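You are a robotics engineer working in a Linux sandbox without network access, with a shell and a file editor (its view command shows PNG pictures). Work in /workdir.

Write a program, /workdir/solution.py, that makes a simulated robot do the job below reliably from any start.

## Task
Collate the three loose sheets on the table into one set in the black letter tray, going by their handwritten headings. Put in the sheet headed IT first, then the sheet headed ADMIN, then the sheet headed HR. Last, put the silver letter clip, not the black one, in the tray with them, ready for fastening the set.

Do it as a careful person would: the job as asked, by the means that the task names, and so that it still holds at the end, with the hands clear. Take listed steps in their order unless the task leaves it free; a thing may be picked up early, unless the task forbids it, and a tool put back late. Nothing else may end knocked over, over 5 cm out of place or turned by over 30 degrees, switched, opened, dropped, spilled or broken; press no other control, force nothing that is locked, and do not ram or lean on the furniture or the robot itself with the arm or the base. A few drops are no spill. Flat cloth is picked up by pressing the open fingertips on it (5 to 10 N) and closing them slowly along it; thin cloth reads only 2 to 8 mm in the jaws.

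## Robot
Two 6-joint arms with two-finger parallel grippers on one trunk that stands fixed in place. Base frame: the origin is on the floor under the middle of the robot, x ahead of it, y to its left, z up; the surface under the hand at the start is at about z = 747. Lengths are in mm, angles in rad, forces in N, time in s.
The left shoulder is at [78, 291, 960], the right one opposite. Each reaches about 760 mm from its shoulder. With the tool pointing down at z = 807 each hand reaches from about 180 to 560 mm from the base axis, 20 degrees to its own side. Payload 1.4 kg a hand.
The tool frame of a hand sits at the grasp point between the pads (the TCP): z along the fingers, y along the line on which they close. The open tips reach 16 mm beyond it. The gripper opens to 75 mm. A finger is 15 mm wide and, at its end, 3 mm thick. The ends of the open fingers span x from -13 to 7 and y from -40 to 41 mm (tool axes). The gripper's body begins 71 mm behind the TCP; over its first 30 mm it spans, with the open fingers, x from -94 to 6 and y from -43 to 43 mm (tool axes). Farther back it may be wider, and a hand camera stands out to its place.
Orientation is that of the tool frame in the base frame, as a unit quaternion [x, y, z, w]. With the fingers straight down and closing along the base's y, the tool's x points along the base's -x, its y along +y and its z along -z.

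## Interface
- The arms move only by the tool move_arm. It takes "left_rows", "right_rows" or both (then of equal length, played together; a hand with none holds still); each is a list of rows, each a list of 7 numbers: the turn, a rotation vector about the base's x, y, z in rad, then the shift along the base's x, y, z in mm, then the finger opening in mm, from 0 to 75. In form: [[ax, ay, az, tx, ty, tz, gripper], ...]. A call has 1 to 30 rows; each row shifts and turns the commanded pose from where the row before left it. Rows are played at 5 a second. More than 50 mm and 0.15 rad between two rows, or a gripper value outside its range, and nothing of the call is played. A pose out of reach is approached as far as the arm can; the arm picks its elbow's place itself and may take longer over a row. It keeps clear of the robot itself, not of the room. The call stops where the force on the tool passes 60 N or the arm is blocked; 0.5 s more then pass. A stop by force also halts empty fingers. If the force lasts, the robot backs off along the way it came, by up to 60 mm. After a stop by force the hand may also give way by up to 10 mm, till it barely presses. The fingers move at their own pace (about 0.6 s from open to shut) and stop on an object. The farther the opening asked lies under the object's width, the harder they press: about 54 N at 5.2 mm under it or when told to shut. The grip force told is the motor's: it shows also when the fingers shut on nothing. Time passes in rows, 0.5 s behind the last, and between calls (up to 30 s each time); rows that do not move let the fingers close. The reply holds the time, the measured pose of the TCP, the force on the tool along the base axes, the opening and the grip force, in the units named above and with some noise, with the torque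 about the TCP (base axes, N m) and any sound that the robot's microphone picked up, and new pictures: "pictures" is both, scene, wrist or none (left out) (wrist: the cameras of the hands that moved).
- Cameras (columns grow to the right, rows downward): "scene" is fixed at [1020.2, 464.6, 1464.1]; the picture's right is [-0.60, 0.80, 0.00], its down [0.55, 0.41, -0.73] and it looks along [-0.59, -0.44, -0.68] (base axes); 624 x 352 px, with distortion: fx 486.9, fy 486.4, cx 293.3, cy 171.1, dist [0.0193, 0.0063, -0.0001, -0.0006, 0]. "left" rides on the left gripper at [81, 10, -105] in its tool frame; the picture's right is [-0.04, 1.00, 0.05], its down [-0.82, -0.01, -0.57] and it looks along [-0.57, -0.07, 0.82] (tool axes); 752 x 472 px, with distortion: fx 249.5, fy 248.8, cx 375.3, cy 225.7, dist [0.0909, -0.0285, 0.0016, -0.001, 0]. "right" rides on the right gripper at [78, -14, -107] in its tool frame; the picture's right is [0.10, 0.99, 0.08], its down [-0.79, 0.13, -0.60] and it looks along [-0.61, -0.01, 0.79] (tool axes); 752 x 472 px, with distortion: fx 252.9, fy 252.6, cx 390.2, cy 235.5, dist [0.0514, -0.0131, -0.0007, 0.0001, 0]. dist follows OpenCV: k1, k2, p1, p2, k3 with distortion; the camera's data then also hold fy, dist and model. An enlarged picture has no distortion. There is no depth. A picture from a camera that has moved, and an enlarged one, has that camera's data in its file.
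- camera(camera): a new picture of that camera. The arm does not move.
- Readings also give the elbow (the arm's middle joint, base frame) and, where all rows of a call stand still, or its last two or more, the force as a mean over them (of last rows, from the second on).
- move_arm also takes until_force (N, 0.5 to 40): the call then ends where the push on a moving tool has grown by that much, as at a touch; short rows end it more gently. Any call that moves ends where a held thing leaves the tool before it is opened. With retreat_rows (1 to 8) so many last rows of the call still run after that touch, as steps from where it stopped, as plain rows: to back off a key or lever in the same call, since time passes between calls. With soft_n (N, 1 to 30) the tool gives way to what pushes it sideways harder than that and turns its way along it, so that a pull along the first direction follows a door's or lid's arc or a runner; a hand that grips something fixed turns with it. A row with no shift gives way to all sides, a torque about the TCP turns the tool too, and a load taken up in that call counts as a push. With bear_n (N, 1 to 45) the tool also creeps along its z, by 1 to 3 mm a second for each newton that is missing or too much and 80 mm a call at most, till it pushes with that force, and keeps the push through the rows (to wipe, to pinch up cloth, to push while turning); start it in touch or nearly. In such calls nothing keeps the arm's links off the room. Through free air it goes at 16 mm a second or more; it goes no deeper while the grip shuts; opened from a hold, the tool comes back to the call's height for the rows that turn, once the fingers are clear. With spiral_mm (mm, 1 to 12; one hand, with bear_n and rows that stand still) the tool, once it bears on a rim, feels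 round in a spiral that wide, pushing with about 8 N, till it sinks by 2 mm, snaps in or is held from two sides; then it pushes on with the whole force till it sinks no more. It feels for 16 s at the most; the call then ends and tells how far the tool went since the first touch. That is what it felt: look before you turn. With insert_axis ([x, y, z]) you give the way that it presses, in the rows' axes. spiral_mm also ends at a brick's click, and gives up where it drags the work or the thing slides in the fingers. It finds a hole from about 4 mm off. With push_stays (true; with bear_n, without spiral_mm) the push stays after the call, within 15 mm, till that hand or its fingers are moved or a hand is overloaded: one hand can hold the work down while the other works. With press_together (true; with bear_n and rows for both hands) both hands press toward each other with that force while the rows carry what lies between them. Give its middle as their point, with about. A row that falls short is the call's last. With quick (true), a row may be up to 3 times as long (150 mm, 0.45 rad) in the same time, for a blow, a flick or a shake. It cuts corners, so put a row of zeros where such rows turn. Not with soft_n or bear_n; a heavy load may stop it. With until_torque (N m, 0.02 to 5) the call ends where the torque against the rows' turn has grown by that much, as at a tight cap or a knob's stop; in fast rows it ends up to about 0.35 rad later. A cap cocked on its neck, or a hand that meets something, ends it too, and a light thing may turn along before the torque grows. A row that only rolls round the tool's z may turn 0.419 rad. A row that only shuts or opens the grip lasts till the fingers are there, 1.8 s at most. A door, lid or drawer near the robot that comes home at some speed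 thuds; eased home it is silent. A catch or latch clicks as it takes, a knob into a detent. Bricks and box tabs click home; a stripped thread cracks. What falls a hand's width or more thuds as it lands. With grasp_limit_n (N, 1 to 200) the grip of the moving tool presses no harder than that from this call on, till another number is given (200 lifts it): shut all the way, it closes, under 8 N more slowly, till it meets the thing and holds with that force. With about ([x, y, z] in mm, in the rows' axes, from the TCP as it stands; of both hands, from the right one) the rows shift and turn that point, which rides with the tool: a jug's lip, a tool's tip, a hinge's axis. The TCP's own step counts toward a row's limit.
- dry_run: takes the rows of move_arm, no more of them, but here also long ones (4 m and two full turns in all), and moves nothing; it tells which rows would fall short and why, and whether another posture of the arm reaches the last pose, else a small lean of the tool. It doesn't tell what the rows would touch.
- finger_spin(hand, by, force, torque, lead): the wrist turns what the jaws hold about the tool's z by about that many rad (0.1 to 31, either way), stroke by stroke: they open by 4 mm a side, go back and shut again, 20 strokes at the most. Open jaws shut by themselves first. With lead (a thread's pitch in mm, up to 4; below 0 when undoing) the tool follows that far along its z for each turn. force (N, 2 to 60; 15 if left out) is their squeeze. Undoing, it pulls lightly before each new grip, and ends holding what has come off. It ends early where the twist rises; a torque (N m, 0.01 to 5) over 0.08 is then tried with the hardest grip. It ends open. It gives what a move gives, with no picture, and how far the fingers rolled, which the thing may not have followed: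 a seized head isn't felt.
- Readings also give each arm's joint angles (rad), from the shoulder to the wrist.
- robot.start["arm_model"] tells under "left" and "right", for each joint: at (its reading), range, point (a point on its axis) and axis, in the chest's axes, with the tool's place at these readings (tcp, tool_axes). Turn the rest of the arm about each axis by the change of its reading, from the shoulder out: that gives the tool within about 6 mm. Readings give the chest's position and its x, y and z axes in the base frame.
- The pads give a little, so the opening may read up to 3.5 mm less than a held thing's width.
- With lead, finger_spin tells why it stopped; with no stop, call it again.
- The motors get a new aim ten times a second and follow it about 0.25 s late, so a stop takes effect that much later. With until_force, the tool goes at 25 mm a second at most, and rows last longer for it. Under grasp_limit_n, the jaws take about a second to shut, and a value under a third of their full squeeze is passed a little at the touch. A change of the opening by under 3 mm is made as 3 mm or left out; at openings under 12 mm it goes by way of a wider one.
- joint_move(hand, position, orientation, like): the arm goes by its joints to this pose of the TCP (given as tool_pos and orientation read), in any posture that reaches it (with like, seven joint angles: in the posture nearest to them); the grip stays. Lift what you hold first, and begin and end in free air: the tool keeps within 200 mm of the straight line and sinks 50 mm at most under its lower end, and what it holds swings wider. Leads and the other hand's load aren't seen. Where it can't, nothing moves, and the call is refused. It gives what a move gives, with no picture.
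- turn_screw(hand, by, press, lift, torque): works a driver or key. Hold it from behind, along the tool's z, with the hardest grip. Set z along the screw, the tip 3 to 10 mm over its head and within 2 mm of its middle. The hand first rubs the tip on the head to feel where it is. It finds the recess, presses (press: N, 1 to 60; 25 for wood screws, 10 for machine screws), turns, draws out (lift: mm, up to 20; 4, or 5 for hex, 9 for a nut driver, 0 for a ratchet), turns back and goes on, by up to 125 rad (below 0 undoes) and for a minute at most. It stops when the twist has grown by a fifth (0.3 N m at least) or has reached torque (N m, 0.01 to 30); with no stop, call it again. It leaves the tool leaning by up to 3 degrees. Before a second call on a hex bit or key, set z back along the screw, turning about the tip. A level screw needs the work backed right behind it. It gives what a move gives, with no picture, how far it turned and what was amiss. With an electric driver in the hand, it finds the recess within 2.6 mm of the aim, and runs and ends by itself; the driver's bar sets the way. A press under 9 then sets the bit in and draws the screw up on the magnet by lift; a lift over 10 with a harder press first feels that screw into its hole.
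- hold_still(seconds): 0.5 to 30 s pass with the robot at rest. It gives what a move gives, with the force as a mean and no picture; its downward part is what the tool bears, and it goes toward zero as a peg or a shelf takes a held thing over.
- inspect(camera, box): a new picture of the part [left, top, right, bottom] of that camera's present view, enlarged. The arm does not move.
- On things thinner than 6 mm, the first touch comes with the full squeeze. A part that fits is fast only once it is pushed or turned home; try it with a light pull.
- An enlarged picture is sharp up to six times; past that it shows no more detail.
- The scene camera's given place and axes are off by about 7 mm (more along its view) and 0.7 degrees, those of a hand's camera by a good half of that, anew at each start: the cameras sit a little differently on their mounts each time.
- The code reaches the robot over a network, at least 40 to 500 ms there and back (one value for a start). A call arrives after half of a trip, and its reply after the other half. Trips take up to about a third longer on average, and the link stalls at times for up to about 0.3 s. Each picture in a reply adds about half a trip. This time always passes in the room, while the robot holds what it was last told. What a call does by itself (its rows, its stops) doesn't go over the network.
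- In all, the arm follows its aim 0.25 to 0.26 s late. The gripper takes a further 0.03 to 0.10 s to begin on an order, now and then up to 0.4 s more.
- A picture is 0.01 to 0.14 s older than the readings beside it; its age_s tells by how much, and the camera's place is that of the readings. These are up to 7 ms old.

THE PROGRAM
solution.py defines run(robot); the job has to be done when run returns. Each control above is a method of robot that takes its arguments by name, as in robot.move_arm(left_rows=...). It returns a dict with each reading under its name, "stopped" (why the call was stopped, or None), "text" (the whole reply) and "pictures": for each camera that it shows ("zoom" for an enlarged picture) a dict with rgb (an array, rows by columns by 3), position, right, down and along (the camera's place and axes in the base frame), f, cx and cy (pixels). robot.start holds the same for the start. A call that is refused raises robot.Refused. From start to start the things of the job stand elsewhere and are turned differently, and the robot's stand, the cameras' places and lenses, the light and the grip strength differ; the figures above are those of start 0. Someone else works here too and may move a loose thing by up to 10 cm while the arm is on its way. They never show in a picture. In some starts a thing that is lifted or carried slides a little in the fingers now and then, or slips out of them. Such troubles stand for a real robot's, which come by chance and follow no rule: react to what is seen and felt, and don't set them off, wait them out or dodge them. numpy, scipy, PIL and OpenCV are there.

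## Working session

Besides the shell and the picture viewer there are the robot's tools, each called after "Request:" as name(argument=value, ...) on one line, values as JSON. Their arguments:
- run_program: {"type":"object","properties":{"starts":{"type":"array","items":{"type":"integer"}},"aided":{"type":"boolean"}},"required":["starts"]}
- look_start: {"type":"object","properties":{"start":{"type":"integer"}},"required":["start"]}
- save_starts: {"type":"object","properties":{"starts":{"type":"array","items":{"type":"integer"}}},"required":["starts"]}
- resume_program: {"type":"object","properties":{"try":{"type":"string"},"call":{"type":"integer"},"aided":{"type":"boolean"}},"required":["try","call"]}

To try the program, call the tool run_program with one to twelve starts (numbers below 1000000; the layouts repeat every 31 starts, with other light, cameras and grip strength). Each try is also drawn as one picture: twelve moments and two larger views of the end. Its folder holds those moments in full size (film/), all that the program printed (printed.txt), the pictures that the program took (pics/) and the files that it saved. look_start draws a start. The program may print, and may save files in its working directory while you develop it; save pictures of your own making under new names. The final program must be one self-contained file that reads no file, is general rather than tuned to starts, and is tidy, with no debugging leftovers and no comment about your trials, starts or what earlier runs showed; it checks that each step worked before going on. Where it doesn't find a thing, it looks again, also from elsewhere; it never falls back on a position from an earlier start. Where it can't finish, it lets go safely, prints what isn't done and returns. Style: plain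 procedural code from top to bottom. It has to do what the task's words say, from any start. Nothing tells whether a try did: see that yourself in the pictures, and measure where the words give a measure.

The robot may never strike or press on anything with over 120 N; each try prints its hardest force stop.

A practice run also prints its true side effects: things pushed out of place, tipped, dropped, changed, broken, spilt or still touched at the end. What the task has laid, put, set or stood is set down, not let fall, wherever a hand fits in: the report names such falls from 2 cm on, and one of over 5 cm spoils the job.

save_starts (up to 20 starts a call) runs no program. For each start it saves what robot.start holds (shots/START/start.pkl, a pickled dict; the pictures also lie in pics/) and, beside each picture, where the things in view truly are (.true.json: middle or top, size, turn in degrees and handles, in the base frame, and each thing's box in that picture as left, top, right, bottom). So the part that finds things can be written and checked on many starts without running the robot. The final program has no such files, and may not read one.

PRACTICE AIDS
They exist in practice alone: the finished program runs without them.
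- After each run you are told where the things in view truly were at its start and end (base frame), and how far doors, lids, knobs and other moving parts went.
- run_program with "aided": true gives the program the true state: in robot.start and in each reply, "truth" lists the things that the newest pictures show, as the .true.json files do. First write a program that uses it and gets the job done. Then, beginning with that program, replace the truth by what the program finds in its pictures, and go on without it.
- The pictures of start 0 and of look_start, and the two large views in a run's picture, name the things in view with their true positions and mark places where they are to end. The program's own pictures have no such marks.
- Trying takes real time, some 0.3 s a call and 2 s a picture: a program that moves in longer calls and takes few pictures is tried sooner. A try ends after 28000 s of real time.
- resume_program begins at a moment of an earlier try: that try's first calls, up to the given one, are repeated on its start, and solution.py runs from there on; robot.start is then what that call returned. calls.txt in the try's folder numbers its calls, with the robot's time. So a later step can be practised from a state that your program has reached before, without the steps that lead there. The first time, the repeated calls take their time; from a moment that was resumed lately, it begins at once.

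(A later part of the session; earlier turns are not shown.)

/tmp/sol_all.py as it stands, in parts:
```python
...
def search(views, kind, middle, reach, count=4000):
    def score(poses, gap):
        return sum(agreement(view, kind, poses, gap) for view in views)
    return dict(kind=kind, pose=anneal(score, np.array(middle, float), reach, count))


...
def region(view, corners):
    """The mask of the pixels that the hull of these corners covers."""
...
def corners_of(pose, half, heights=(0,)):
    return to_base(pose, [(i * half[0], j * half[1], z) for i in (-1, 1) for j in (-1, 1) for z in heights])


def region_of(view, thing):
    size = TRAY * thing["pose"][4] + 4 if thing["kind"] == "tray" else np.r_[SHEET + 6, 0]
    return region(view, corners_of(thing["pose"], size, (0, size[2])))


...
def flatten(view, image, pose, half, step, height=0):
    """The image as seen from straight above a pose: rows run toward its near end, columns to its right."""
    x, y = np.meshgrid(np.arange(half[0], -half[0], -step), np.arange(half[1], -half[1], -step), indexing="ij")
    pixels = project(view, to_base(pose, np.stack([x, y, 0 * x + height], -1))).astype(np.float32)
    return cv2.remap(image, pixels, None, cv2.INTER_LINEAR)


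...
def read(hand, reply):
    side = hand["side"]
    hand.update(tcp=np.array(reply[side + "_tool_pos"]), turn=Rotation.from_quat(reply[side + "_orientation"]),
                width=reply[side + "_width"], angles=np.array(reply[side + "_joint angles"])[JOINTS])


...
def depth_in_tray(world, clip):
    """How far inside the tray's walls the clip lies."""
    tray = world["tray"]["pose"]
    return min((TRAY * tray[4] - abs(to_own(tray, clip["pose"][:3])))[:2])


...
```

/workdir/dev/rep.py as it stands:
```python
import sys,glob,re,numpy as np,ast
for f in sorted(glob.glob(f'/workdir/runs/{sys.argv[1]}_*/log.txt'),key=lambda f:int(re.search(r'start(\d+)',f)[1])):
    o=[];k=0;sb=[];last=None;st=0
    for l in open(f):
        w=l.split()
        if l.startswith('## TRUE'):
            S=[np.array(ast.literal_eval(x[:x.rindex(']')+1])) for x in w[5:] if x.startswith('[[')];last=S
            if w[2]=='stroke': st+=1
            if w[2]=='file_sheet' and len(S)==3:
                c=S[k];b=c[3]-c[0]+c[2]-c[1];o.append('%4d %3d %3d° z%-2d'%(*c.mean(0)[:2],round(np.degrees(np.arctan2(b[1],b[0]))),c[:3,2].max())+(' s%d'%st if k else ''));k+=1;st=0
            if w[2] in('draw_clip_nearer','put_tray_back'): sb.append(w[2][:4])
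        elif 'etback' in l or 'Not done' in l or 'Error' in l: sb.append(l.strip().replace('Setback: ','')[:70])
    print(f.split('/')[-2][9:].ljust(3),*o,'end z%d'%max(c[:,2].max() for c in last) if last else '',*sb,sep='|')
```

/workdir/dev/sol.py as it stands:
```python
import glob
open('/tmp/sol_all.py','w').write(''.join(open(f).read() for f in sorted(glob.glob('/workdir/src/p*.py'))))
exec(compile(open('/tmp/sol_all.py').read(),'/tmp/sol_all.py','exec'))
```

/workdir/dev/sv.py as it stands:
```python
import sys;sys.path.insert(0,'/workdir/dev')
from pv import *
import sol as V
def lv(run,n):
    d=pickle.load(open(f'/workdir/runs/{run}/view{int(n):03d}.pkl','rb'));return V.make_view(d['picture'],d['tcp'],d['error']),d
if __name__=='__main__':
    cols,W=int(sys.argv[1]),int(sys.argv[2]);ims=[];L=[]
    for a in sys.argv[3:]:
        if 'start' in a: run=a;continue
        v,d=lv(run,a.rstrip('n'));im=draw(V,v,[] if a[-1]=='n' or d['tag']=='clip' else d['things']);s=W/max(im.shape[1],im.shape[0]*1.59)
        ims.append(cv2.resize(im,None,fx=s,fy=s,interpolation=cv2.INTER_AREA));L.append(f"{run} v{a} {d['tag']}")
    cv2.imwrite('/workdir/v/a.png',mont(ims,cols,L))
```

Request:
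run_program(starts=[164,368,362,355,349,305,337,367,329,341,361,354], aided=true)

```text
start 164: the program ran to its end; ended at 524 s after 315 calls; force stops 0; side effects: none; picture: runs/039_start164/film.png
truly, at the start (base frame, mm): document middle [274.0, 261.0, 755.0], its own corners [[93.0, 270.0, 756.0], [206.0, 93.0, 757.0], [456.0, 253.0, 760.0], [343.0, 429.0, 761.0]], 100% lying open; tray top [494.0, 106.0, 759.0], turned -41.0 degrees; document middle [710.0, -56.0, 755.0], its own corners [[563.0, -163.0, 756.0], [762.0, -230.0, 755.0], [857.0, 51.0, 755.0], [658.0, 118.0, 761.0]], 100% lying open; document middle [764.0, -11.0, 755.0], its own corners [[603.0, -95.0, 755.0], [789.0, -191.0, 756.0], [925.0, 73.0, 758.0], [739.0, 169.0, 758.0]], 100% lying open; letter clip middle [401.0, 473.0, 762.0], turned 163.0 degrees; letter tray middle [494.0, 106.0, 790.0], turned -41.0 degrees; silver clip jaw middle [403.0, 480.0, 767.0], turned to -0.0 degrees (shut 0.0, open 30.0)
truly, at the end (base frame, mm): document middle [504.0, 101.0, 759.0], its own corners [[328.0, 57.0, 761.0], [487.0, -80.0, 762.0], [681.0, 145.0, 759.0], [522.0, 282.0, 762.0]], 100% lying open; tray top [494.0, 97.0, 759.0], turned -42.0 degrees; document middle [499.0, 98.0, 761.0], its own corners [[322.0, 60.0, 772.0], [475.0, -82.0, 765.0], [677.0, 136.0, 759.0], [522.0, 278.0, 762.0]], 100% lying open; document middle [499.0, 103.0, 762.0], its own corners [[323.0, 63.0, 772.0], [478.0, -78.0, 769.0], [677.0, 143.0, 762.0], [521.0, 283.0, 767.0]], 100% lying open; letter clip middle [445.0, 88.0, 768.0], turned 108.0 degrees; silver clip jaw middle [452.0, 90.0, 773.0], turned to -0.0 degrees (shut 0.0, open 30.0); letter tray middle [494.0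, 97.0, 790.0], turned -42.0 degrees
truly, parts that move: silver clip jaw turns from 0 (shut) to 30 (open) degrees: -0 at the start, -0 to 4.8 on the way, -0 at the end; punch lever turns from 0 (shut) to 30 (open) degrees: -0 at the start, -0 to -0 on the way, -0 at the end; clear key slides from 0 (shut) to 2 (open) mm: -0 at the start, -0 to -0 on the way, -0 at the end; one key slides from 0 (shut) to 2 (open) mm: -0 at the start, -0 to -0 on the way, -0 at the end; zero key slides from 0 (shut) to 2 (open) mm: -0 at the start, -0 to -0 on the way, -0 at the end

start 368: the program ran to its end; ended at 462 s after 275 calls; force stops 0; side effects: none; picture: runs/039_start368/film.png
truly, at the start (base frame, mm): document middle [253.0, 282.0, 758.0], its own corners [[72.0, 280.0, 759.0], [195.0, 110.0, 760.0], [435.0, 284.0, 757.0], [312.0, 454.0, 763.0]], 100% lying open; tray top [484.0, 138.0, 761.0], turned -38.0 degrees; document middle [708.0, -13.0, 758.0], its own corners [[566.0, -126.0, 759.0], [768.0, -184.0, 757.0], [850.0, 101.0, 758.0], [648.0, 159.0, 761.0]], 100% lying open; document middle [760.0, 36.0, 757.0], its own corners [[603.0, -56.0, 757.0], [795.0, -142.0, 759.0], [916.0, 128.0, 760.0], [725.0, 215.0, 761.0]], 100% lying open; letter clip middle [481.0, 433.0, 765.0], turned -6.0 degrees; letter tray middle [484.0, 138.0, 790.0], turned -38.0 degrees; silver clip jaw middle [481.0, 426.0, 770.0], turned to -0.0 degrees (shut 0.0, open 30.0)
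truly, at the end (base frame, mm): document middle [495.0, 150.0, 762.0], its own corners [[322.0, 92.0, 762.0], [491.0, -32.0, 762.0], [667.0, 208.0, 761.0], [498.0, 331.0, 770.0]], 100% lying open; tray top [485.0, 138.0, 761.0], turned -38.0 degrees; document middle [489.0, 151.0, 763.0], its own corners [[314.0, 103.0, 763.0], [476.0, -30.0, 761.0], [665.0, 199.0, 763.0], [502.0, 331.0, 769.0]], 100% lying open; document middle [484.0, 146.0, 763.0], its own corners [[309.0, 94.0, 763.0], [474.0, -36.0, 764.0], [658.0, 197.0, 767.0], [493.0, 326.0, 775.0]], 100% lying open; letter clip middle [436.0, 133.0, 770.0], turned -48.0 degrees; silver clip jaw middle [431.0, 128.0, 775.0], turned to -0.0 degrees (shut 0.0, open 30.0); letter tray middle [485.0, 138.0, 790.0], turned -38.0 degrees
truly, parts that move: silver clip jaw turns from 0 (shut) to 30 (open) degrees: -0 at the start, -0 to -0 on the way, -0 at the end; punch lever turns from 0 (shut) to 30 (open) degrees: -0 at the start, -0 to -0 on the way, -0 at the end; clear key slides from 0 (shut) to 2 (open) mm: -0 at the start, -0 to -0 on the way, -0 at the end; one key slides from 0 (shut) to 2 (open) mm: -0 at the start, -0 to -0 on the way, -0 at the end; zero key slides from 0 (shut) to 2 (open) mm: -0 at the start, -0 to -0 on the way, -0 at the end

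start 362: the program ran to its end; ended at 610 s after 313 calls; force stops 0; side effects: none; picture: runs/039_start362/film.png
truly, at the start (base frame, mm): document middle [258.0, 316.0, 758.0], its own corners [[76.0, 323.0, 759.0], [191.0, 147.0, 760.0], [440.0, 310.0, 762.0], [325.0, 485.0, 763.0]], 100% lying open; tray top [482.0, 164.0, 761.0], turned -41.0 degrees; document middle [699.0, 9.0, 758.0], its own corners [[551.0, -97.0, 759.0], [749.0, -166.0, 757.0], [847.0, 115.0, 758.0], [650.0, 181.0, 774.0]], 100% lying open; document middle [753.0, 50.0, 758.0], its own corners [[593.0, -36.0, 758.0], [781.0, -130.0, 759.0], [913.0, 136.0, 761.0], [726.0, 229.0, 761.0]], 100% lying open; letter clip middle [367.0, 502.0, 765.0], turned 56.0 degrees; silver clip jaw middle [373.0, 498.0, 770.0], turned to -0.0 degrees (shut 0.0, open 30.0); letter tray middle [482.0, 164.0, 791.0], turned -41.0 degrees
truly, at the end (base frame, mm): document middle [469.0, 168.0, 762.0], its own corners [[290.0, 134.0, 763.0], [442.0, -12.0, 762.0], [647.0, 203.0, 762.0], [495.0, 348.0, 766.0]], 100% lying open; tray top [482.0, 164.0, 762.0], turned -41.0 degrees; document middle [489.0, 172.0, 762.0], its own corners [[312.0, 127.0, 763.0], [472.0, -9.0, 762.0], [665.0, 217.0, 762.0], [505.0, 353.0, 768.0]], 100% lying open; document middle [486.0, 169.0, 763.0], its own corners [[309.0, 127.0, 764.0], [467.0, -11.0, 764.0], [663.0, 212.0, 765.0], [505.0, 350.0, 769.0]], 100% lying open; letter clip middle [441.0, 142.0, 770.0], turned -1.0 degrees; letter tray middle [482.0, 164.0, 791.0], turned -41.0 degrees; silver clip jaw middle [441.0, 135.0, 775.0], turned to -0.0 degrees (shut 0.0, open 30.0)
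truly, parts that move: silver clip jaw turns from 0 (shut) to 30 (open) degrees: -0 at the start, -0 to -0 on the way, -0 at the end; punch lever turns from 0 (shut) to 30 (open) degrees: -0 at the start, -0 to -0 on the way, -0 at the end; clear key slides from 0 (shut) to 2 (open) mm: -0 at the start, -0 to -0 on the way, -0 at the end; one key slides from 0 (shut) to 2 (open) mm: -0 at the start, -0 to -0 on the way, -0 at the end

start 355: the program ran to its end; ended at 461 s after 287 calls; force stops 0; side effects: none; picture: runs/039_start355/film.png
truly, at the start (base frame, mm): document middle [297.0, 263.0, 754.0], its own corners [[117.0, 291.0, 755.0], [210.0, 103.0, 756.0], [476.0, 236.0, 758.0], [383.0, 423.0, 759.0]], 100% lying open; tray top [501.0, 84.0, 758.0], turned -48.0 degrees; document middle [693.0, -101.0, 754.0], its own corners [[531.0, -186.0, 755.0], [718.0, -281.0, 753.0], [854.0, -17.0, 754.0], [667.0, 77.0, 767.0]], 100% lying open; document middle [756.0, -62.0, 754.0], its own corners [[587.0, -128.0, 754.0], [761.0, -244.0, 755.0], [926.0, 3.0, 757.0], [751.0, 119.0, 757.0]], 100% lying open; letter clip middle [549.0, 386.0, 761.0], turned -179.0 degrees; letter tray middle [501.0, 84.0, 788.0], turned -48.0 degrees; silver clip jaw middle [549.0, 393.0, 766.0], turned to -0.0 degrees (shut 0.0, open 30.0)
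truly, at the end (base frame, mm): document middle [504.0, 92.0, 758.0], its own corners [[323.0, 70.0, 759.0], [464.0, -86.0, 758.0], [684.0, 114.0, 758.0], [543.0, 268.0, 766.0]], 100% lying open; tray top [501.0, 84.0, 758.0], turned -48.0 degrees; document middle [506.0, 95.0, 759.0], its own corners [[324.0, 81.0, 760.0], [458.0, -81.0, 758.0], [687.0, 109.0, 758.0], [553.0, 270.0, 765.0]], 100% lying open; document middle [510.0, 90.0, 759.0], its own corners [[330.0, 70.0, 760.0], [468.0, -87.0, 761.0], [691.0, 109.0, 761.0], [552.0, 266.0, 767.0]], 100% lying open; letter clip middle [459.0, 75.0, 766.0], turned 143.0 degrees; silver clip jaw middle [463.0, 81.0, 771.0], turned to -0.0 degrees (shut 0.0, open 30.0); letter tray middle [501.0, 84.0, 788.0], turned -48.0 degrees
truly, parts that move: silver clip jaw turns from 0 (shut) to 30 (open) degrees: -0 at the start, -0 to 1.3 on the way, -0 at the end; punch lever turns from 0 (shut) to 30 (open) degrees: -0 at the start, -0 to -0 on the way, -0 at the end; clear key slides from 0 (shut) to 2 (open) mm: -0 at the start, -0 to -0 on the way, -0 at the end; one key slides from 0 (shut) to 2 (open) mm: -0 at the start, -0 to -0 on the way, -0 at the end; zero key slides from 0 (shut) to 2 (open) mm: -0 at the start, -0 to -0 on the way, -0 at the end

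start 349: the program ran to its end; ended at 445 s after 276 calls; force stops 0; side effects: none; picture: runs/039_start349/film.png
truly, at the start (base frame, mm): document middle [315.0, 246.0, 755.0], its own corners [[138.0, 286.0, 756.0], [218.0, 92.0, 756.0], [492.0, 206.0, 759.0], [412.0, 399.0, 760.0]], 100% lying open; tray top [507.0, 54.0, 758.0], turned -51.0 degrees; document middle [689.0, -140.0, 755.0], its own corners [[523.0, -215.0, 755.0], [704.0, -321.0, 754.0], [854.0, -65.0, 755.0], [674.0, 39.0, 768.0]], 100% lying open; document middle [752.0, -109.0, 754.0], its own corners [[578.0, -163.0, 754.0], [745.0, -291.0, 756.0], [925.0, -55.0, 757.0], [759.0, 73.0, 758.0]], 100% lying open; letter clip middle [523.0, 433.0, 762.0], turned 131.0 degrees; letter tray middle [507.0, 54.0, 788.0], turned -51.0 degrees; silver clip jaw middle [529.0, 437.0, 767.0], turned to -0.0 degrees (shut 0.0, open 30.0)
truly, at the end (base frame, mm): document middle [495.0, 42.0, 759.0], its own corners [[314.0, 23.0, 760.0], [452.0, -135.0, 759.0], [676.0, 60.0, 758.0], [537.0, 217.0, 772.0]], 100% lying open; tray top [507.0, 54.0, 758.0], turned -51.0 degrees; document middle [522.0, 46.0, 759.0], its own corners [[341.0, 42.0, 760.0], [465.0, -127.0, 759.0], [704.0, 50.0, 758.0], [579.0, 218.0, 770.0]], 100% lying open; document middle [515.0, 41.0, 760.0], its own corners [[333.0, 36.0, 760.0], [459.0, -132.0, 761.0], [697.0, 46.0, 761.0], [571.0, 213.0, 770.0]], 100% lying open; letter clip middle [456.0, 56.0, 767.0], turned 82.0 degrees; silver clip jaw middle [463.0, 55.0, 772.0], turned to -0.0 degrees (shut 0.0, open 30.0); letter tray middle [507.0, 54.0, 788.0], turned -51.0 degrees
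truly, parts that move: silver clip jaw turns from 0 (shut) to 30 (open) degrees: -0 at the start, -0 to 1.1 on the way, -0 at the end; punch lever turns from 0 (shut) to 30 (open) degrees: -0 at the start, -0 to -0 on the way, -0 at the end; clear key slides from 0 (shut) to 2 (open) mm: -0 at the start, -0 to -0 on the way, -0 at the end; four key slides from 0 (shut) to 2 (open) mm: -0 at the start, -0 to -0 on the way, -0 at the end; black clip jaw turns from 0 (shut) to 30 (open) degrees: -0 at the start, -0 to -0 on the way, -0 at the end

start 305: the program ran to its end; ended at 507 s after 266 calls; force stops 0; side effects: none; picture: runs/039_start305/film.png
truly, at the start (base frame, mm): document middle [264.0, 290.0, 753.0], its own corners [[83.0, 298.0, 755.0], [197.0, 121.0, 755.0], [446.0, 282.0, 753.0], [332.0, 458.0, 759.0]], 100% lying open; tray top [487.0, 135.0, 757.0], turned -41.0 degrees; document middle [704.0, -28.0, 754.0], its own corners [[555.0, -132.0, 754.0], [753.0, -203.0, 753.0], [852.0, 77.0, 754.0], [655.0, 147.0, 757.0]], 100% lying open; document middle [757.0, 18.0, 753.0], its own corners [[596.0, -66.0, 753.0], [782.0, -162.0, 755.0], [918.0, 102.0, 756.0], [732.0, 198.0, 757.0]], 100% lying open; letter clip middle [544.0, 486.0, 761.0], turned 125.0 degrees; letter tray middle [487.0, 135.0, 785.0], turned -41.0 degrees; silver clip jaw middle [550.0, 490.0, 766.0], turned to -0.0 degrees (shut 0.0, open 30.0)
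truly, at the end (base frame, mm): document middle [482.0, 137.0, 757.0], its own corners [[305.0, 98.0, 758.0], [460.0, -43.0, 757.0], [660.0, 177.0, 757.0], [504.0, 317.0, 761.0]], 100% lying open; tray top [487.0, 135.0, 757.0], turned -41.0 degrees; document middle [495.0, 142.0, 758.0], its own corners [[318.0, 103.0, 759.0], [473.0, -38.0, 757.0], [673.0, 181.0, 757.0], [517.0, 322.0, 759.0]], 100% lying open; document middle [493.0, 143.0, 758.0], its own corners [[315.0, 103.0, 759.0], [471.0, -38.0, 760.0], [670.0, 182.0, 760.0], [515.0, 323.0, 763.0]], 100% lying open; letter clip middle [430.0, 117.0, 765.0], turned 80.0 degrees; silver clip jaw middle [437.0, 116.0, 770.0], turned to -0.0 degrees (shut 0.0, open 30.0); letter tray middle [487.0, 135.0, 785.0], turned -41.0 degrees
truly, parts that move: silver clip jaw turns from 0 (shut) to 30 (open) degrees: -0 at the start, -0 to 0.2 on the way, -0 at the end; punch lever turns from 0 (shut) to 30 (open) degrees: -0 at the start, -0 to -0 on the way, -0 at the end; clear key slides from 0 (shut) to 2 (open) mm: -0 at the start, -0 to -0 on the way, -0 at the end; one key slides from 0 (shut) to 2 (open) mm: -0 at the start, -0 to -0 on the way, -0 at the end; zero key slides from 0 (shut) to 2 (open) mm: -0 at the start, -0 to -0 on the way, -0 at the end

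start 337: the program ran to its end; ended at 513 s after 273 calls; force stops 0; side effects: none; picture: runs/039_start337/film.png
truly, at the start (base frame, mm): document middle [253.0, 282.0, 758.0], its own corners [[72.0, 280.0, 759.0], [195.0, 110.0, 760.0], [435.0, 284.0, 757.0], [312.0, 454.0, 763.0]], 100% lying open; tray top [484.0, 138.0, 761.0], turned -38.0 degrees; document middle [708.0, -13.0, 758.0], its own corners [[566.0, -126.0, 759.0], [768.0, -184.0, 757.0], [850.0, 101.0, 758.0], [648.0, 159.0, 761.0]], 100% lying open; document middle [760.0, 36.0, 757.0], its own corners [[603.0, -56.0, 757.0], [795.0, -142.0, 759.0], [916.0, 128.0, 760.0], [725.0, 215.0, 761.0]], 100% lying open; letter clip middle [481.0, 433.0, 765.0], turned -6.0 degrees; letter tray middle [484.0, 138.0, 790.0], turned -38.0 degrees; silver clip jaw middle [481.0, 426.0, 770.0], turned to -0.0 degrees (shut 0.0, open 30.0)
truly, at the end (base frame, mm): document middle [482.0, 140.0, 762.0], its own corners [[314.0, 71.0, 762.0], [491.0, -42.0, 762.0], [651.0, 209.0, 761.0], [473.0, 320.0, 774.0]], 100% lying open; tray top [487.0, 136.0, 761.0], turned -38.0 degrees; document middle [473.0, 122.0, 762.0], its own corners [[298.0, 71.0, 763.0], [463.0, -60.0, 761.0], [647.0, 173.0, 763.0], [483.0, 303.0, 770.0]], 100% lying open; document middle [483.0, 131.0, 763.0], its own corners [[309.0, 79.0, 763.0], [474.0, -50.0, 764.0], [657.0, 184.0, 766.0], [492.0, 312.0, 773.0]], 100% lying open; letter clip middle [441.0, 126.0, 770.0], turned -49.0 degrees; silver clip jaw middle [436.0, 121.0, 775.0], turned to -0.0 degrees (shut 0.0, open 30.0); letter tray middle [487.0, 136.0, 790.0], turned -38.0 degrees
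truly, parts that move: silver clip jaw turns from 0 (shut) to 30 (open) degrees: -0 at the start, -0 to -0 on the way, -0 at the end; punch lever turns from 0 (shut) to 30 (open) degrees: -0 at the start, -0 to -0 on the way, -0 at the end; clear key slides from 0 (shut) to 2 (open) mm: -0 at the start, -0 to -0 on the way, -0 at the end

start 367: the program ran to its end; ended at 514 s after 290 calls; force stops 0; side effects: none; picture: runs/039_start367/film.png
truly, at the start (base frame, mm): document middle [264.0, 290.0, 753.0], its own corners [[82.0, 298.0, 755.0], [197.0, 121.0, 755.0], [446.0, 283.0, 753.0], [332.0, 459.0, 759.0]], 100% lying open; tray top [487.0, 135.0, 757.0], turned -41.0 degrees; document middle [704.0, -27.0, 754.0], its own corners [[555.0, -132.0, 754.0], [753.0, -202.0, 753.0], [852.0, 77.0, 754.0], [655.0, 147.0, 757.0]], 100% lying open; document middle [757.0, 18.0, 753.0], its own corners [[596.0, -66.0, 753.0], [782.0, -162.0, 755.0], [918.0, 102.0, 756.0], [732.0, 198.0, 757.0]], 100% lying open; letter clip middle [544.0, 487.0, 761.0], turned 125.0 degrees; letter tray middle [487.0, 135.0, 785.0], turned -41.0 degrees; silver clip jaw middle [550.0, 491.0, 766.0], turned to -0.0 degrees (shut 0.0, open 30.0)
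truly, at the end (base frame, mm): document middle [476.0, 141.0, 757.0], its own corners [[299.0, 96.0, 758.0], [459.0, -40.0, 757.0], [652.0, 185.0, 757.0], [493.0, 321.0, 762.0]], 100% lying open; tray top [487.0, 135.0, 757.0], turned -41.0 degrees; document middle [484.0, 128.0, 757.0], its own corners [[307.0, 89.0, 759.0], [461.0, -53.0, 757.0], [662.0, 166.0, 757.0], [507.0, 308.0, 760.0]], 100% lying open; document middle [485.0, 131.0, 758.0], its own corners [[307.0, 90.0, 759.0], [464.0, -50.0, 760.0], [662.0, 171.0, 760.0], [506.0, 311.0, 763.0]], 100% lying open; letter tray middle [487.0, 135.0, 785.0], turned -41.0 degrees
truly, parts that move: silver clip jaw turns from 0 (shut) to 30 (open) degrees: -0 at the start, -0 to -0 on the way, -0 at the end; punch lever turns from 0 (shut) to 30 (open) degrees: -0 at the start, -0 to -0 on the way, -0 at the end; clear key slides from 0 (shut) to 2 (open) mm: -0 at the start, -0 to -0 on the way, -0 at the end; one key slides from 0 (shut) to 2 (open) mm: -0 at the start, -0 to -0 on the way, -0 at the end; zero key slides from 0 (shut) to 2 (open) mm: -0 at the start, -0 to -0 on the way, -0 at the end

start 329: the program ran to its end; ended at 465 s after 287 calls; force stops 0; side effects: none; picture: runs/039_start329/film.png
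truly, at the start (base frame, mm): document middle [328.0, 214.0, 752.0], its own corners [[150.0, 250.0, 753.0], [235.0, 58.0, 754.0], [506.0, 178.0, 756.0], [421.0, 370.0, 758.0]], 100% lying open; tray top [524.0, 28.0, 756.0], turned -50.0 degrees; document middle [710.0, -160.0, 753.0], its own corners [[546.0, -237.0, 753.0], [728.0, -341.0, 752.0], [875.0, -82.0, 752.0], [693.0, 18.0, 767.0]], 100% lying open; document middle [774.0, -128.0, 752.0], its own corners [[602.0, -187.0, 752.0], [772.0, -309.0, 754.0], [946.0, -68.0, 755.0], [775.0, 54.0, 755.0]], 100% lying open; letter clip middle [637.0, 373.0, 759.0], turned 162.0 degrees; letter tray middle [524.0, 28.0, 786.0], turned -50.0 degrees
truly, at the end (base frame, mm): document middle [530.0, 48.0, 756.0], its own corners [[349.0, 29.0, 757.0], [487.0, -128.0, 756.0], [711.0, 67.0, 756.0], [572.0, 225.0, 762.0]], 100% lying open; tray top [526.0, 23.0, 756.0], turned -49.0 degrees; document middle [529.0, 30.0, 757.0], its own corners [[348.0, 10.0, 758.0], [488.0, -147.0, 756.0], [710.0, 50.0, 756.0], [570.0, 206.0, 765.0]], 100% lying open; document middle [525.0, 25.0, 757.0], its own corners [[344.0, 8.0, 758.0], [481.0, -151.0, 758.0], [706.0, 42.0, 759.0], [569.0, 201.0, 764.0]], 100% lying open; letter clip middle [484.0, 19.0, 765.0], turned 124.0 degrees
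truly, parts that move: silver clip jaw turns from 0 (shut) to 30 (open) degrees: -0 at the start, -0 to -0 on the way, -0 at the end; punch lever turns from 0 (shut) to 30 (open) degrees: -0 at the start, -0 to -0 on the way, -0 at the end; clear key slides from 0 (shut) to 2 (open) mm: -0 at the start, -0 to -0 on the way, -0 at the end; one key slides from 0 (shut) to 2 (open) mm: -0 at the start, -0 to -0 on the way, -0 at the end; zero key slides from 0 (shut) to 2 (open) mm: -0 at the start, -0 to -0 on the way, -0 at the end

start 341: the program ran to its end; ended at 411 s after 257 calls; force stops 0; side effects: none; picture: runs/039_start341/film.png
truly, at the start (base frame, mm): document middle [304.0, 268.0, 748.0], its own corners [[125.0, 301.0, 749.0], [213.0, 110.0, 750.0], [483.0, 235.0, 747.0], [394.0, 425.0, 753.0]], 100% lying open; tray top [503.0, 83.0, 751.0], turned -49.0 degrees; document middle [695.0, -108.0, 748.0], its own corners [[533.0, -191.0, 749.0], [718.0, -288.0, 747.0], [857.0, -26.0, 748.0], [671.0, 72.0, 747.0]], 100% lying open; document middle [754.0, -70.0, 748.0], its own corners [[582.0, -131.0, 747.0], [754.0, -252.0, 749.0], [925.0, -9.0, 750.0], [754.0, 112.0, 751.0]], 100% lying open; letter clip middle [537.0, 353.0, 755.0], turned 109.0 degrees; letter tray middle [503.0, 83.0, 777.0], turned -49.0 degrees; silver clip jaw middle [544.0, 355.0, 760.0], turned to -0.0 degrees (shut 0.0, open 30.0)
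truly, at the end (base frame, mm): document middle [505.0, 80.0, 751.0], its own corners [[325.0, 58.0, 752.0], [466.0, -97.0, 753.0], [686.0, 102.0, 751.0], [545.0, 257.0, 755.0]], 100% lying open; tray top [503.0, 83.0, 751.0], turned -49.0 degrees; document middle [508.0, 85.0, 752.0], its own corners [[326.0, 70.0, 753.0], [462.0, -91.0, 753.0], [689.0, 100.0, 751.0], [554.0, 261.0, 758.0]], 100% lying open; document middle [509.0, 84.0, 753.0], its own corners [[328.0, 68.0, 753.0], [464.0, -92.0, 755.0], [690.0, 99.0, 755.0], [555.0, 259.0, 760.0]], 100% lying open; letter clip middle [452.0, 69.0, 760.0], turned 72.0 degrees; silver clip jaw middle [459.0, 67.0, 765.0], turned to -0.0 degrees (shut 0.0, open 30.0); letter tray middle [503.0, 83.0, 777.0], turned -49.0 degrees
truly, parts that move: silver clip jaw turns from 0 (shut) to 30 (open) degrees: -0 at the start, -0 to -0 on the way, -0 at the end; punch lever turns from 0 (shut) to 30 (open) degrees: -0 at the start, -0 to -0 on the way, -0 at the end; clear key slides from 0 (shut) to 2 (open) mm: -0 at the start, -0 to -0 on the way, -0 at the end; one key slides from 0 (shut) to 2 (open) mm: -0 at the start, -0 to -0 on the way, -0 at the end; zero key slides from 0 (shut) to 2 (open) mm: -0 at the start, -0 to -0 on the way, -0 at the end

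start 361: the program ran to its end; ended at 460 s after 276 calls; force stops 0; side effects: none; picture: runs/039_start361/film.png
truly, at the start (base frame, mm): document middle [247.0, 276.0, 747.0], its own corners [[66.0, 284.0, 749.0], [179.0, 107.0, 749.0], [429.0, 267.0, 747.0], [316.0, 444.0, 753.0]], 100% lying open; tray top [470.0, 118.0, 751.0], turned -42.0 degrees; document middle [684.0, -46.0, 748.0], its own corners [[535.0, -151.0, 748.0], [733.0, -221.0, 747.0], [833.0, 59.0, 748.0], [635.0, 129.0, 751.0]], 100% lying open; document middle [738.0, -1.0, 747.0], its own corners [[576.0, -84.0, 747.0], [762.0, -181.0, 749.0], [900.0, 82.0, 750.0], [715.0, 179.0, 751.0]], 100% lying open; letter clip middle [530.0, 378.0, 755.0], turned 46.0 degrees; letter tray middle [470.0, 118.0, 780.0], turned -42.0 degrees; silver clip jaw middle [535.0, 373.0, 760.0], turned to -0.0 degrees (shut 0.0, open 30.0)
truly, at the end (base frame, mm): document middle [456.0, 111.0, 751.0], its own corners [[279.0, 72.0, 753.0], [434.0, -70.0, 751.0], [634.0, 149.0, 751.0], [479.0, 291.0, 756.0]], 100% lying open; tray top [472.0, 113.0, 751.0], turned -41.0 degrees; document middle [471.0, 119.0, 752.0], its own corners [[293.0, 79.0, 753.0], [449.0, -61.0, 752.0], [648.0, 160.0, 751.0], [492.0, 300.0, 754.0]], 100% lying open; document middle [472.0, 114.0, 752.0], its own corners [[294.0, 74.0, 753.0], [450.0, -66.0, 754.0], [649.0, 154.0, 754.0], [493.0, 295.0, 757.0]], 99% lying open; letter clip middle [425.0, 105.0, 760.0], turned 8.0 degrees; silver clip jaw middle [426.0, 98.0, 765.0], turned to -0.0 degrees (shut 0.0, open 30.0); letter tray middle [472.0, 113.0, 780.0], turned -41.0 degrees
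truly, parts that move: silver clip jaw turns from 0 (shut) to 30 (open) degrees: -0 at the start, -0 to -0 on the way, -0 at the end; punch pins slides from 0 (shut) to 8 (open) mm: -0 at the start, -0 to -0 on the way, -0 at the end; punch lever turns from 0 (shut) to 30 (open) degrees: -0 at the start, -0 to -0 on the way, -0 at the end; clear key slides from 0 (shut) to 2 (open) mm: -0 at the start, -0 to -0 on the way, -0 at the end; one key slides from 0 (shut) to 2 (open) mm: -0 at the start, -0 to -0 on the way, -0 at the end; zero key slides from 0 (shut) to 2 (open) mm: -0 at the start, -0 to -0 on the way, -0 at the end

start 354: the program ran to its end; ended at 423 s after 277 calls; force stops 0; side effects: none; picture: runs/039_start354/film.png
truly, at the start (base frame, mm): document middle [290.0, 302.0, 754.0], its own corners [[109.0, 319.0, 756.0], [213.0, 137.0, 756.0], [471.0, 284.0, 754.0], [367.0, 466.0, 760.0]], 100% lying open; tray top [504.0, 134.0, 758.0], turned -44.0 degrees; document middle [711.0, -40.0, 755.0], its own corners [[557.0, -137.0, 755.0], [751.0, -218.0, 754.0], [866.0, 56.0, 755.0], [672.0, 137.0, 754.0]], 100% lying open; document middle [767.0, 3.0, 754.0], its own corners [[602.0, -72.0, 754.0], [783.0, -178.0, 756.0], [933.0, 79.0, 757.0], [752.0, 184.0, 758.0]], 100% lying open; letter clip middle [536.0, 541.0, 762.0], turned 164.0 degrees; letter tray middle [504.0, 134.0, 784.0], turned -44.0 degrees
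truly, at the end (base frame, mm): document middle [508.0, 131.0, 758.0], its own corners [[329.0, 100.0, 759.0], [477.0, -48.0, 760.0], [687.0, 162.0, 758.0], [538.0, 309.0, 770.0]], 100% lying open; tray top [504.0, 134.0, 758.0], turned -44.0 degrees; document middle [504.0, 127.0, 759.0], its own corners [[325.0, 96.0, 760.0], [474.0, -52.0, 769.0], [683.0, 157.0, 758.0], [535.0, 305.0, 770.0]], 100% lying open; document middle [508.0, 136.0, 760.0], its own corners [[330.0, 102.0, 760.0], [481.0, -43.0, 769.0], [687.0, 170.0, 761.0], [536.0, 315.0, 774.0]], 100% lying open; letter clip middle [464.0, 128.0, 766.0], turned 114.0 degrees; silver clip jaw middle [471.0, 131.0, 771.0], turned to -0.0 degrees (shut 0.0, open 30.0); letter tray middle [504.0, 134.0, 784.0], turned -44.0 degrees
truly, parts that move: silver clip jaw turns from 0 (shut) to 30 (open) degrees: -0 at the start, -0 to -0 on the way, -0 at the end; punch pins slides from 0 (shut) to 8 (open) mm: -0 at the start, -0 to -0 on the way, -0 at the end; punch lever turns from 0 (shut) to 30 (open) degrees: -0 at the start, -0 to -0 on the way, -0 at the end; clear key slides from 0 (shut) to 2 (open) mm: -0 at the start, -0 to -0 on the way, -0 at the end; one key slides from 0 (shut) to 2 (open) mm: -0 at the start, -0 to -0 on the way, -0 at the end; zero key slides from 0 (shut) to 2 (open) mm: -0 at the start, -0 to -0 on the way, -0 at the end
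```

```bash
cd /workdir; export OMP_NUM_THREADS=1; ls -ld runs/03[5-8]* 2>/dev/null | awk '{print $6,$7,$8,$9}' | tr '\n' ';'; echo; ls -l src bak | awk '{print $6,$7,$8,$9}' | tr '\n' ';'; echo; diff -r bak/src_033 src -x __pycache__ | grep -c '^[<>]'; python dev/rep.py 039; tail -32 runs/039_start367/log.txt | grep -v "touch_down" | sed 's/\[\[.*\]\][01]\.[0-9]*//' | cut -c1-170
```

```text
   ;   ;Jan 4 21:38 src_013;Jan 4 22:17 src_020;Jan 4 23:05 src_024;Jan 4 23:33 src_027;Jan 5 01:04 src_031;Jan 5 01:48 src_033;   ;   ;   ;Jan 4 22:47 p1_vision.py;Jan 4 23:59 p2_find.py;Jan 5 00:37 p3_arm.py;Jan 5 02:11 p4_job.py;Jan 5 02:11 p5_sheets.py;Jan 5 02:11 p6_clip.py;
40
164|   1  -6   1° z7 |   3  -3  -1° z16 s2|   8   0   0° z14 s2|end z18
305|  -2   3  -1° z6 |  10  -1  -1° z6  s2|   9   1  -1° z7  s2|end z10
329|  -2  13   0° z6 |   6   3   0° z6  s2|   0   2   0° z7  s2|end z13|draw
337|   0  -3   4° z7 | -19  -6  -1° z14 s2|  -6  -8   0° z11 s2|end z17|the clip does not lie in the tray
341|  -3  -5   1° z6 |   5  -1  -1° z6  s2|   5  -3  -1° z9  s2|end z13
349|  -7  -2   0° z7 |  10 -14  -3° z6  s2|   1 -14  -2° z7  s2|end z18
354|  -3  -6  -1° z6 |  -6  -6  -1° z22 s2|   4  -1   0° z15 s2|end z20
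355|   0   2   1° z7 |  11   3  -1° z7  s2|  11  -4   0° z8  s2|end z14
361|  -8   6   0° z6 |   8   2   0° z6  s2|   6  -3   0° z7  s2|end z10
362|  -4  11  -3° z7 |  12  -1   1° z6  s2|   7   0   0° z8  s2|end z12
367|  -3  11   0° z6 |  -7  -3  -2° z6  s2|  -4  -1  -1° z7  s2|end z10
368|   5 -11   2° z7 |  13  -2  -2° z7  s2|   5   0   0° z10 s2|end z18
   261 add_clip/take_clip/grip l [0,0,0] -> [541.9 481.6 768. ] F [-1,0,1] w 48.9  
## 261 take_clip done cpu 119
## TRUE take_clip [487,135,753] 49  ([542.0, 488.0, 761.0], 216.0)
   263 add_clip/rise/move l [0,0,112] -> [538.2 482.8 866.2] F [-5,-1,-2] w 48.9  
   265 add_clip/set_clip_down/move l [-97,-364,0] -> [442.6 118.8 874.7] F [-9,5,-1] w 48.9  
   266 add_clip/set_clip_down/settle/move l [-2,0,-77] -> [442.7 114.2 802.7] F [1,0,2] w 48.9  
   267 add_clip/set_clip_down/settle/nudge l [-1,3,-4] -> [441.4 117.5 797.8] F [2,0,2] w 48.9  
   279 add_clip/set_clip_down/grip l [0,0,0] -> [441.8 117.3 779.8] F [0,-1,2] w 64.9  
   280 add_clip/set_clip_down/nudge l [-3,1,50] -> [433.6 121.2 813.7] F [-1,-1,-2] w 64.9  
   281 add_clip/find_clip/go_to_lookout/rise/move l [0,0,116] -> [436.8 120.8 931.8] F [-5,3,-3] w 64.9  
   282 add_clip/find_clip/go_to_lookout/move l [-108,262,88] -> [ 328.6  382.7 1023.2] F [-1,1,-3] w 0.0  
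## 284 find_clip l v70 v71 (-1.7 -3.9 -0.7|1 -3 -1) 62/62 60/0
   285 add_clip/find_clip/go_to_lookout/move l [60,-30,-22] -> [ 387.3  352.3 1002.6] F [5,0,3] w 0.0  
## 287 find_clip l v74 v75 (-2.1 -2.6 -0.6|-3 -2 -1) 60/71 55/16
## clips find_clip v77 clip(482,299,756 133.2) fit0.52 shine0.90 hand [101,37,232]
## 287 add_clip done cpu 125
## TRUE add_clip [487,135,753] 49  ([437.0, 115.0, 765.0], 171.0)
In the tray: the silver clip.
   289 let_go/stand_aside/go_to_lookout/move l [-54,30,18] -> [ 334.9  382.9 1020.6] F [-2,-2,-2] w 0.0  
   290 let_go/stand_aside/go_to_lookout/move r [-2,-3,3] -> [ 371.7 -375.9 1032.7] F [3,-1,2] w 0.0  
```

View /workdir/runs/039_start367/film.png

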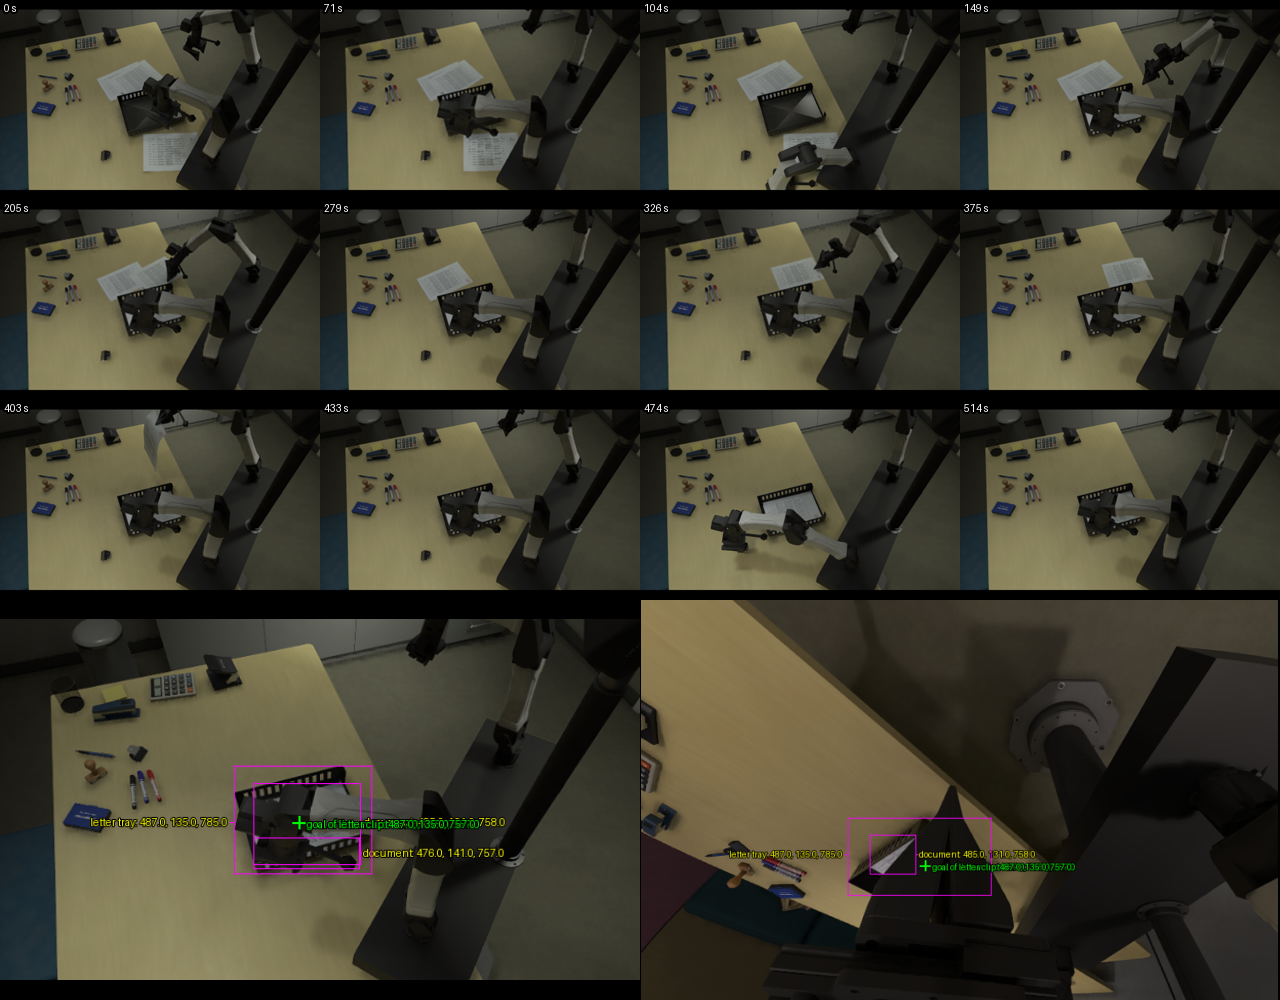

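```bash
cd /workdir; export OMP_NUM_THREADS=1; cp -r src bak/src_039; grep "## clips find\|TRUE take_clip\|TRUE add\|etback\|find_clip l" runs/039_start337/log.txt | sed 's/\[\[.*\]\][01]\.[0-9]*//' | cut -c1-130; cat > dev/t_false.py <<'E'
import glob,re,sys,numpy as np
for f in sorted(glob.glob(f'/workdir/runs/{sys.argv[1]}/log.txt')):
    L=open(f).read().split('\n')
    T=[(i,np.array(eval(m[1]))) for i,l in enumerate(L) if l.startswith('## TRUE') and (m:=re.search(r'\((\[[^\]]*\]), [-\d.]+\)',l))]
    for i,l in enumerate(L):
        if l.startswith('## clips find_clip') and T:
            p=np.array(eval(re.search(r' clip\(([-\d,]+) ',l)[1]));near=[t for j,t in T if j<i][-1:]+[t for j,t in T if j>i][:1]
            if min(np.linalg.norm((p-t)[:2]) for t in near)>30: print(f.split('/')[-2],l[18:90],*near)
E
python dev/t_false.py '03[1349]*'
```

```text
## 16 find_clip l v8 v9 (2.9 1.1 -4.8|9 3 3) 65/93 81/0 61/37 45/34 17/25
## clips find_clip v11 clip(482,439,757 86.7) fit0.58 shine1.27 hand [-57,133,258]
## 226 find_clip l v60 v61 (2.7 0.4 -4.8|2 8 0) 63/78 81/0
## clips find_clip v63 clip(477,441,757 86.1) fit0.57 shine1.11 hand [-69,139,250]
## TRUE take_clip [487,136,757] 52  ([479.0, 433.0, 765.0], 84.0)
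## 264 find_clip l v67 v68 (2.9 0.5 -4.6|3 5 1) 64/82 79/10
## clips find_clip v70 clip(591,-10,757 143.3) fit0.45 shine0.80 hand [434,-161,254]
Setback: the clip does not lie in the tray
## 270 find_clip l v71 v72 (2.4 0.3 -5.0|2 9 -1) 61/79 81/0
## clips find_clip v74 clip(327,131,757 207.9) fit0.47 shine0.65 hand [-125,-221,247]
## TRUE add_clip [487,136,757] 52  ([441.0, 126.0, 770.0], 41.0)
031_start107  v73 clip(643,412,757 -76.8) fit0.64 shine0.43 hand [3,-268,234] [549. 386. 761.] [492. 385. 761.]
031_start28  v66 clip(590,535,749 148.7) fit0.55 shine0.59 hand [138,265,260] [549. 477. 753.] [468. 468. 753.]
031_start66  v74 clip(649,358,760 -22.7) fit0.65 shine1.76 hand [-235,-112,222] [571. 375. 768.] [525. 354. 768.]
033_start112  v73 clip(439,30,757 -201.2) fit0.50 shine0.50 hand [226,-293,249] [501. 324. 759.] [478.   6. 765.]
039_start329  v59 clip(604,374,754 -156.7) fit0.48 shine0.73 hand [244,-115,254] [637. 373. 759.] [503. 330. 759.]
039_start337  v70 clip(591,-10,757 143.3) fit0.45 shine0.80 hand [434,-161,254] [479. 433. 765.] [441. 126. 770.]
039_start337  v74 clip(327,131,757 207.9) fit0.47 shine0.65 hand [-125,-221,247] [479. 433. 765.] [441. 126. 770.]
039_start349  v71 clip(669,44,753 113.8) fit0.43 shine0.85 hand [393,133,244] [520. 435. 762.] [456.  56. 767.]
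039_start367  v77 clip(482,299,756 133.2) fit0.52 shine0.90 hand [101,37,232] [542. 488. 761.] [437. 115. 765.]
```

```bash
cd /workdir; export OMP_NUM_THREADS=1; cat > dev/t_false2.py <<'E'
import sys;sys.path.insert(0,'/workdir/dev')
from sv import *
import glob,re
from multiprocessing import Pool
def one(f):
    L=open(f).read().split('\n');r=f.split('/')[-2];o=[]
    T=[(i,np.array(eval(m[1]))) for i,l in enumerate(L) if l.startswith('## TRUE') and (m:=re.search(r'\((\[[^\]]*\]), [-\d.]+\)',l))]
    for i,l in enumerate(L):
        if l.startswith('## clips find_clip') and T:
            m=re.search(r'v(\d+) clip\(([-\d,]+) ([-\d.]+)\) fit([\d.]+)',l);p=np.r_[eval(m[2]),np.radians(float(m[3])),1];near=[t for j,t in T if j<i][-1:]+[t for j,t in T if j>i][:1]
            v,d=lv(r,m[1]);W=d['world'];tray=W['tray']['pose'];size=V.TRAY*tray[4]
            inside=V.region(v,V.corners_of(tray,V.SHEET-8,(6,)))&V.region(v,V.corners_of(tray,size-12,(size[2],)))
            walls=V.region_of(v,W['tray'])&~inside
            g=np.maximum(v['table'],V.region_of(v,W['tray']))
            if v['paper'][inside].sum()>inside.sum()/2: g[inside]=(v['paper']*(v['light']>np.median(v['light'][inside])-.4))[inside]
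            o.append((r,m[1],round(min(np.linalg.norm((p[:3]-t)[:2]) for t in near)),round(V.depth_in_tray(W,dict(pose=p))),float(m[4]),*[round(float(V.flatten(v,np.float32(x),p,(20,20),2,10).mean()),2) for x in (walls,g)]))
    return o
R=sum(Pool(4).map(one,sorted(glob.glob('/workdir/runs/03[1349]*/log.txt'))),[]);print(len(R))
for r in R:
    if r[2]>30 or r[5]>.3 or r[6]>.6: print(*r)
print(np.percentile([r[6] for r in R],[50,75,90])*100)
E
python dev/t_false2.py
```

```text
143
031_start107 73 98 -145 0.64 0.0 0.04
031_start112 87 5 -29 0.44 0.49 0.7
031_start112 94 20 -19 0.56 0.38 0.41
031_start28 66 71 -203 0.55 0.0 0.23
031_start66 74 80 -131 0.65 0.0 0.0
033_start112 73 46 63 0.5 0.61 0.76
033_start128 66 9 96 0.46 0.0 0.79
039_start329 59 33 -108 0.48 0.0 0.51
039_start337 70 202 -47 0.45 1.0 1.0
039_start337 74 114 16 0.47 1.0 1.0
039_start349 71 213 28 0.43 0.85 1.0
039_start367 77 189 13 0.52 1.0 1.0
[14. 26. 41.]
```

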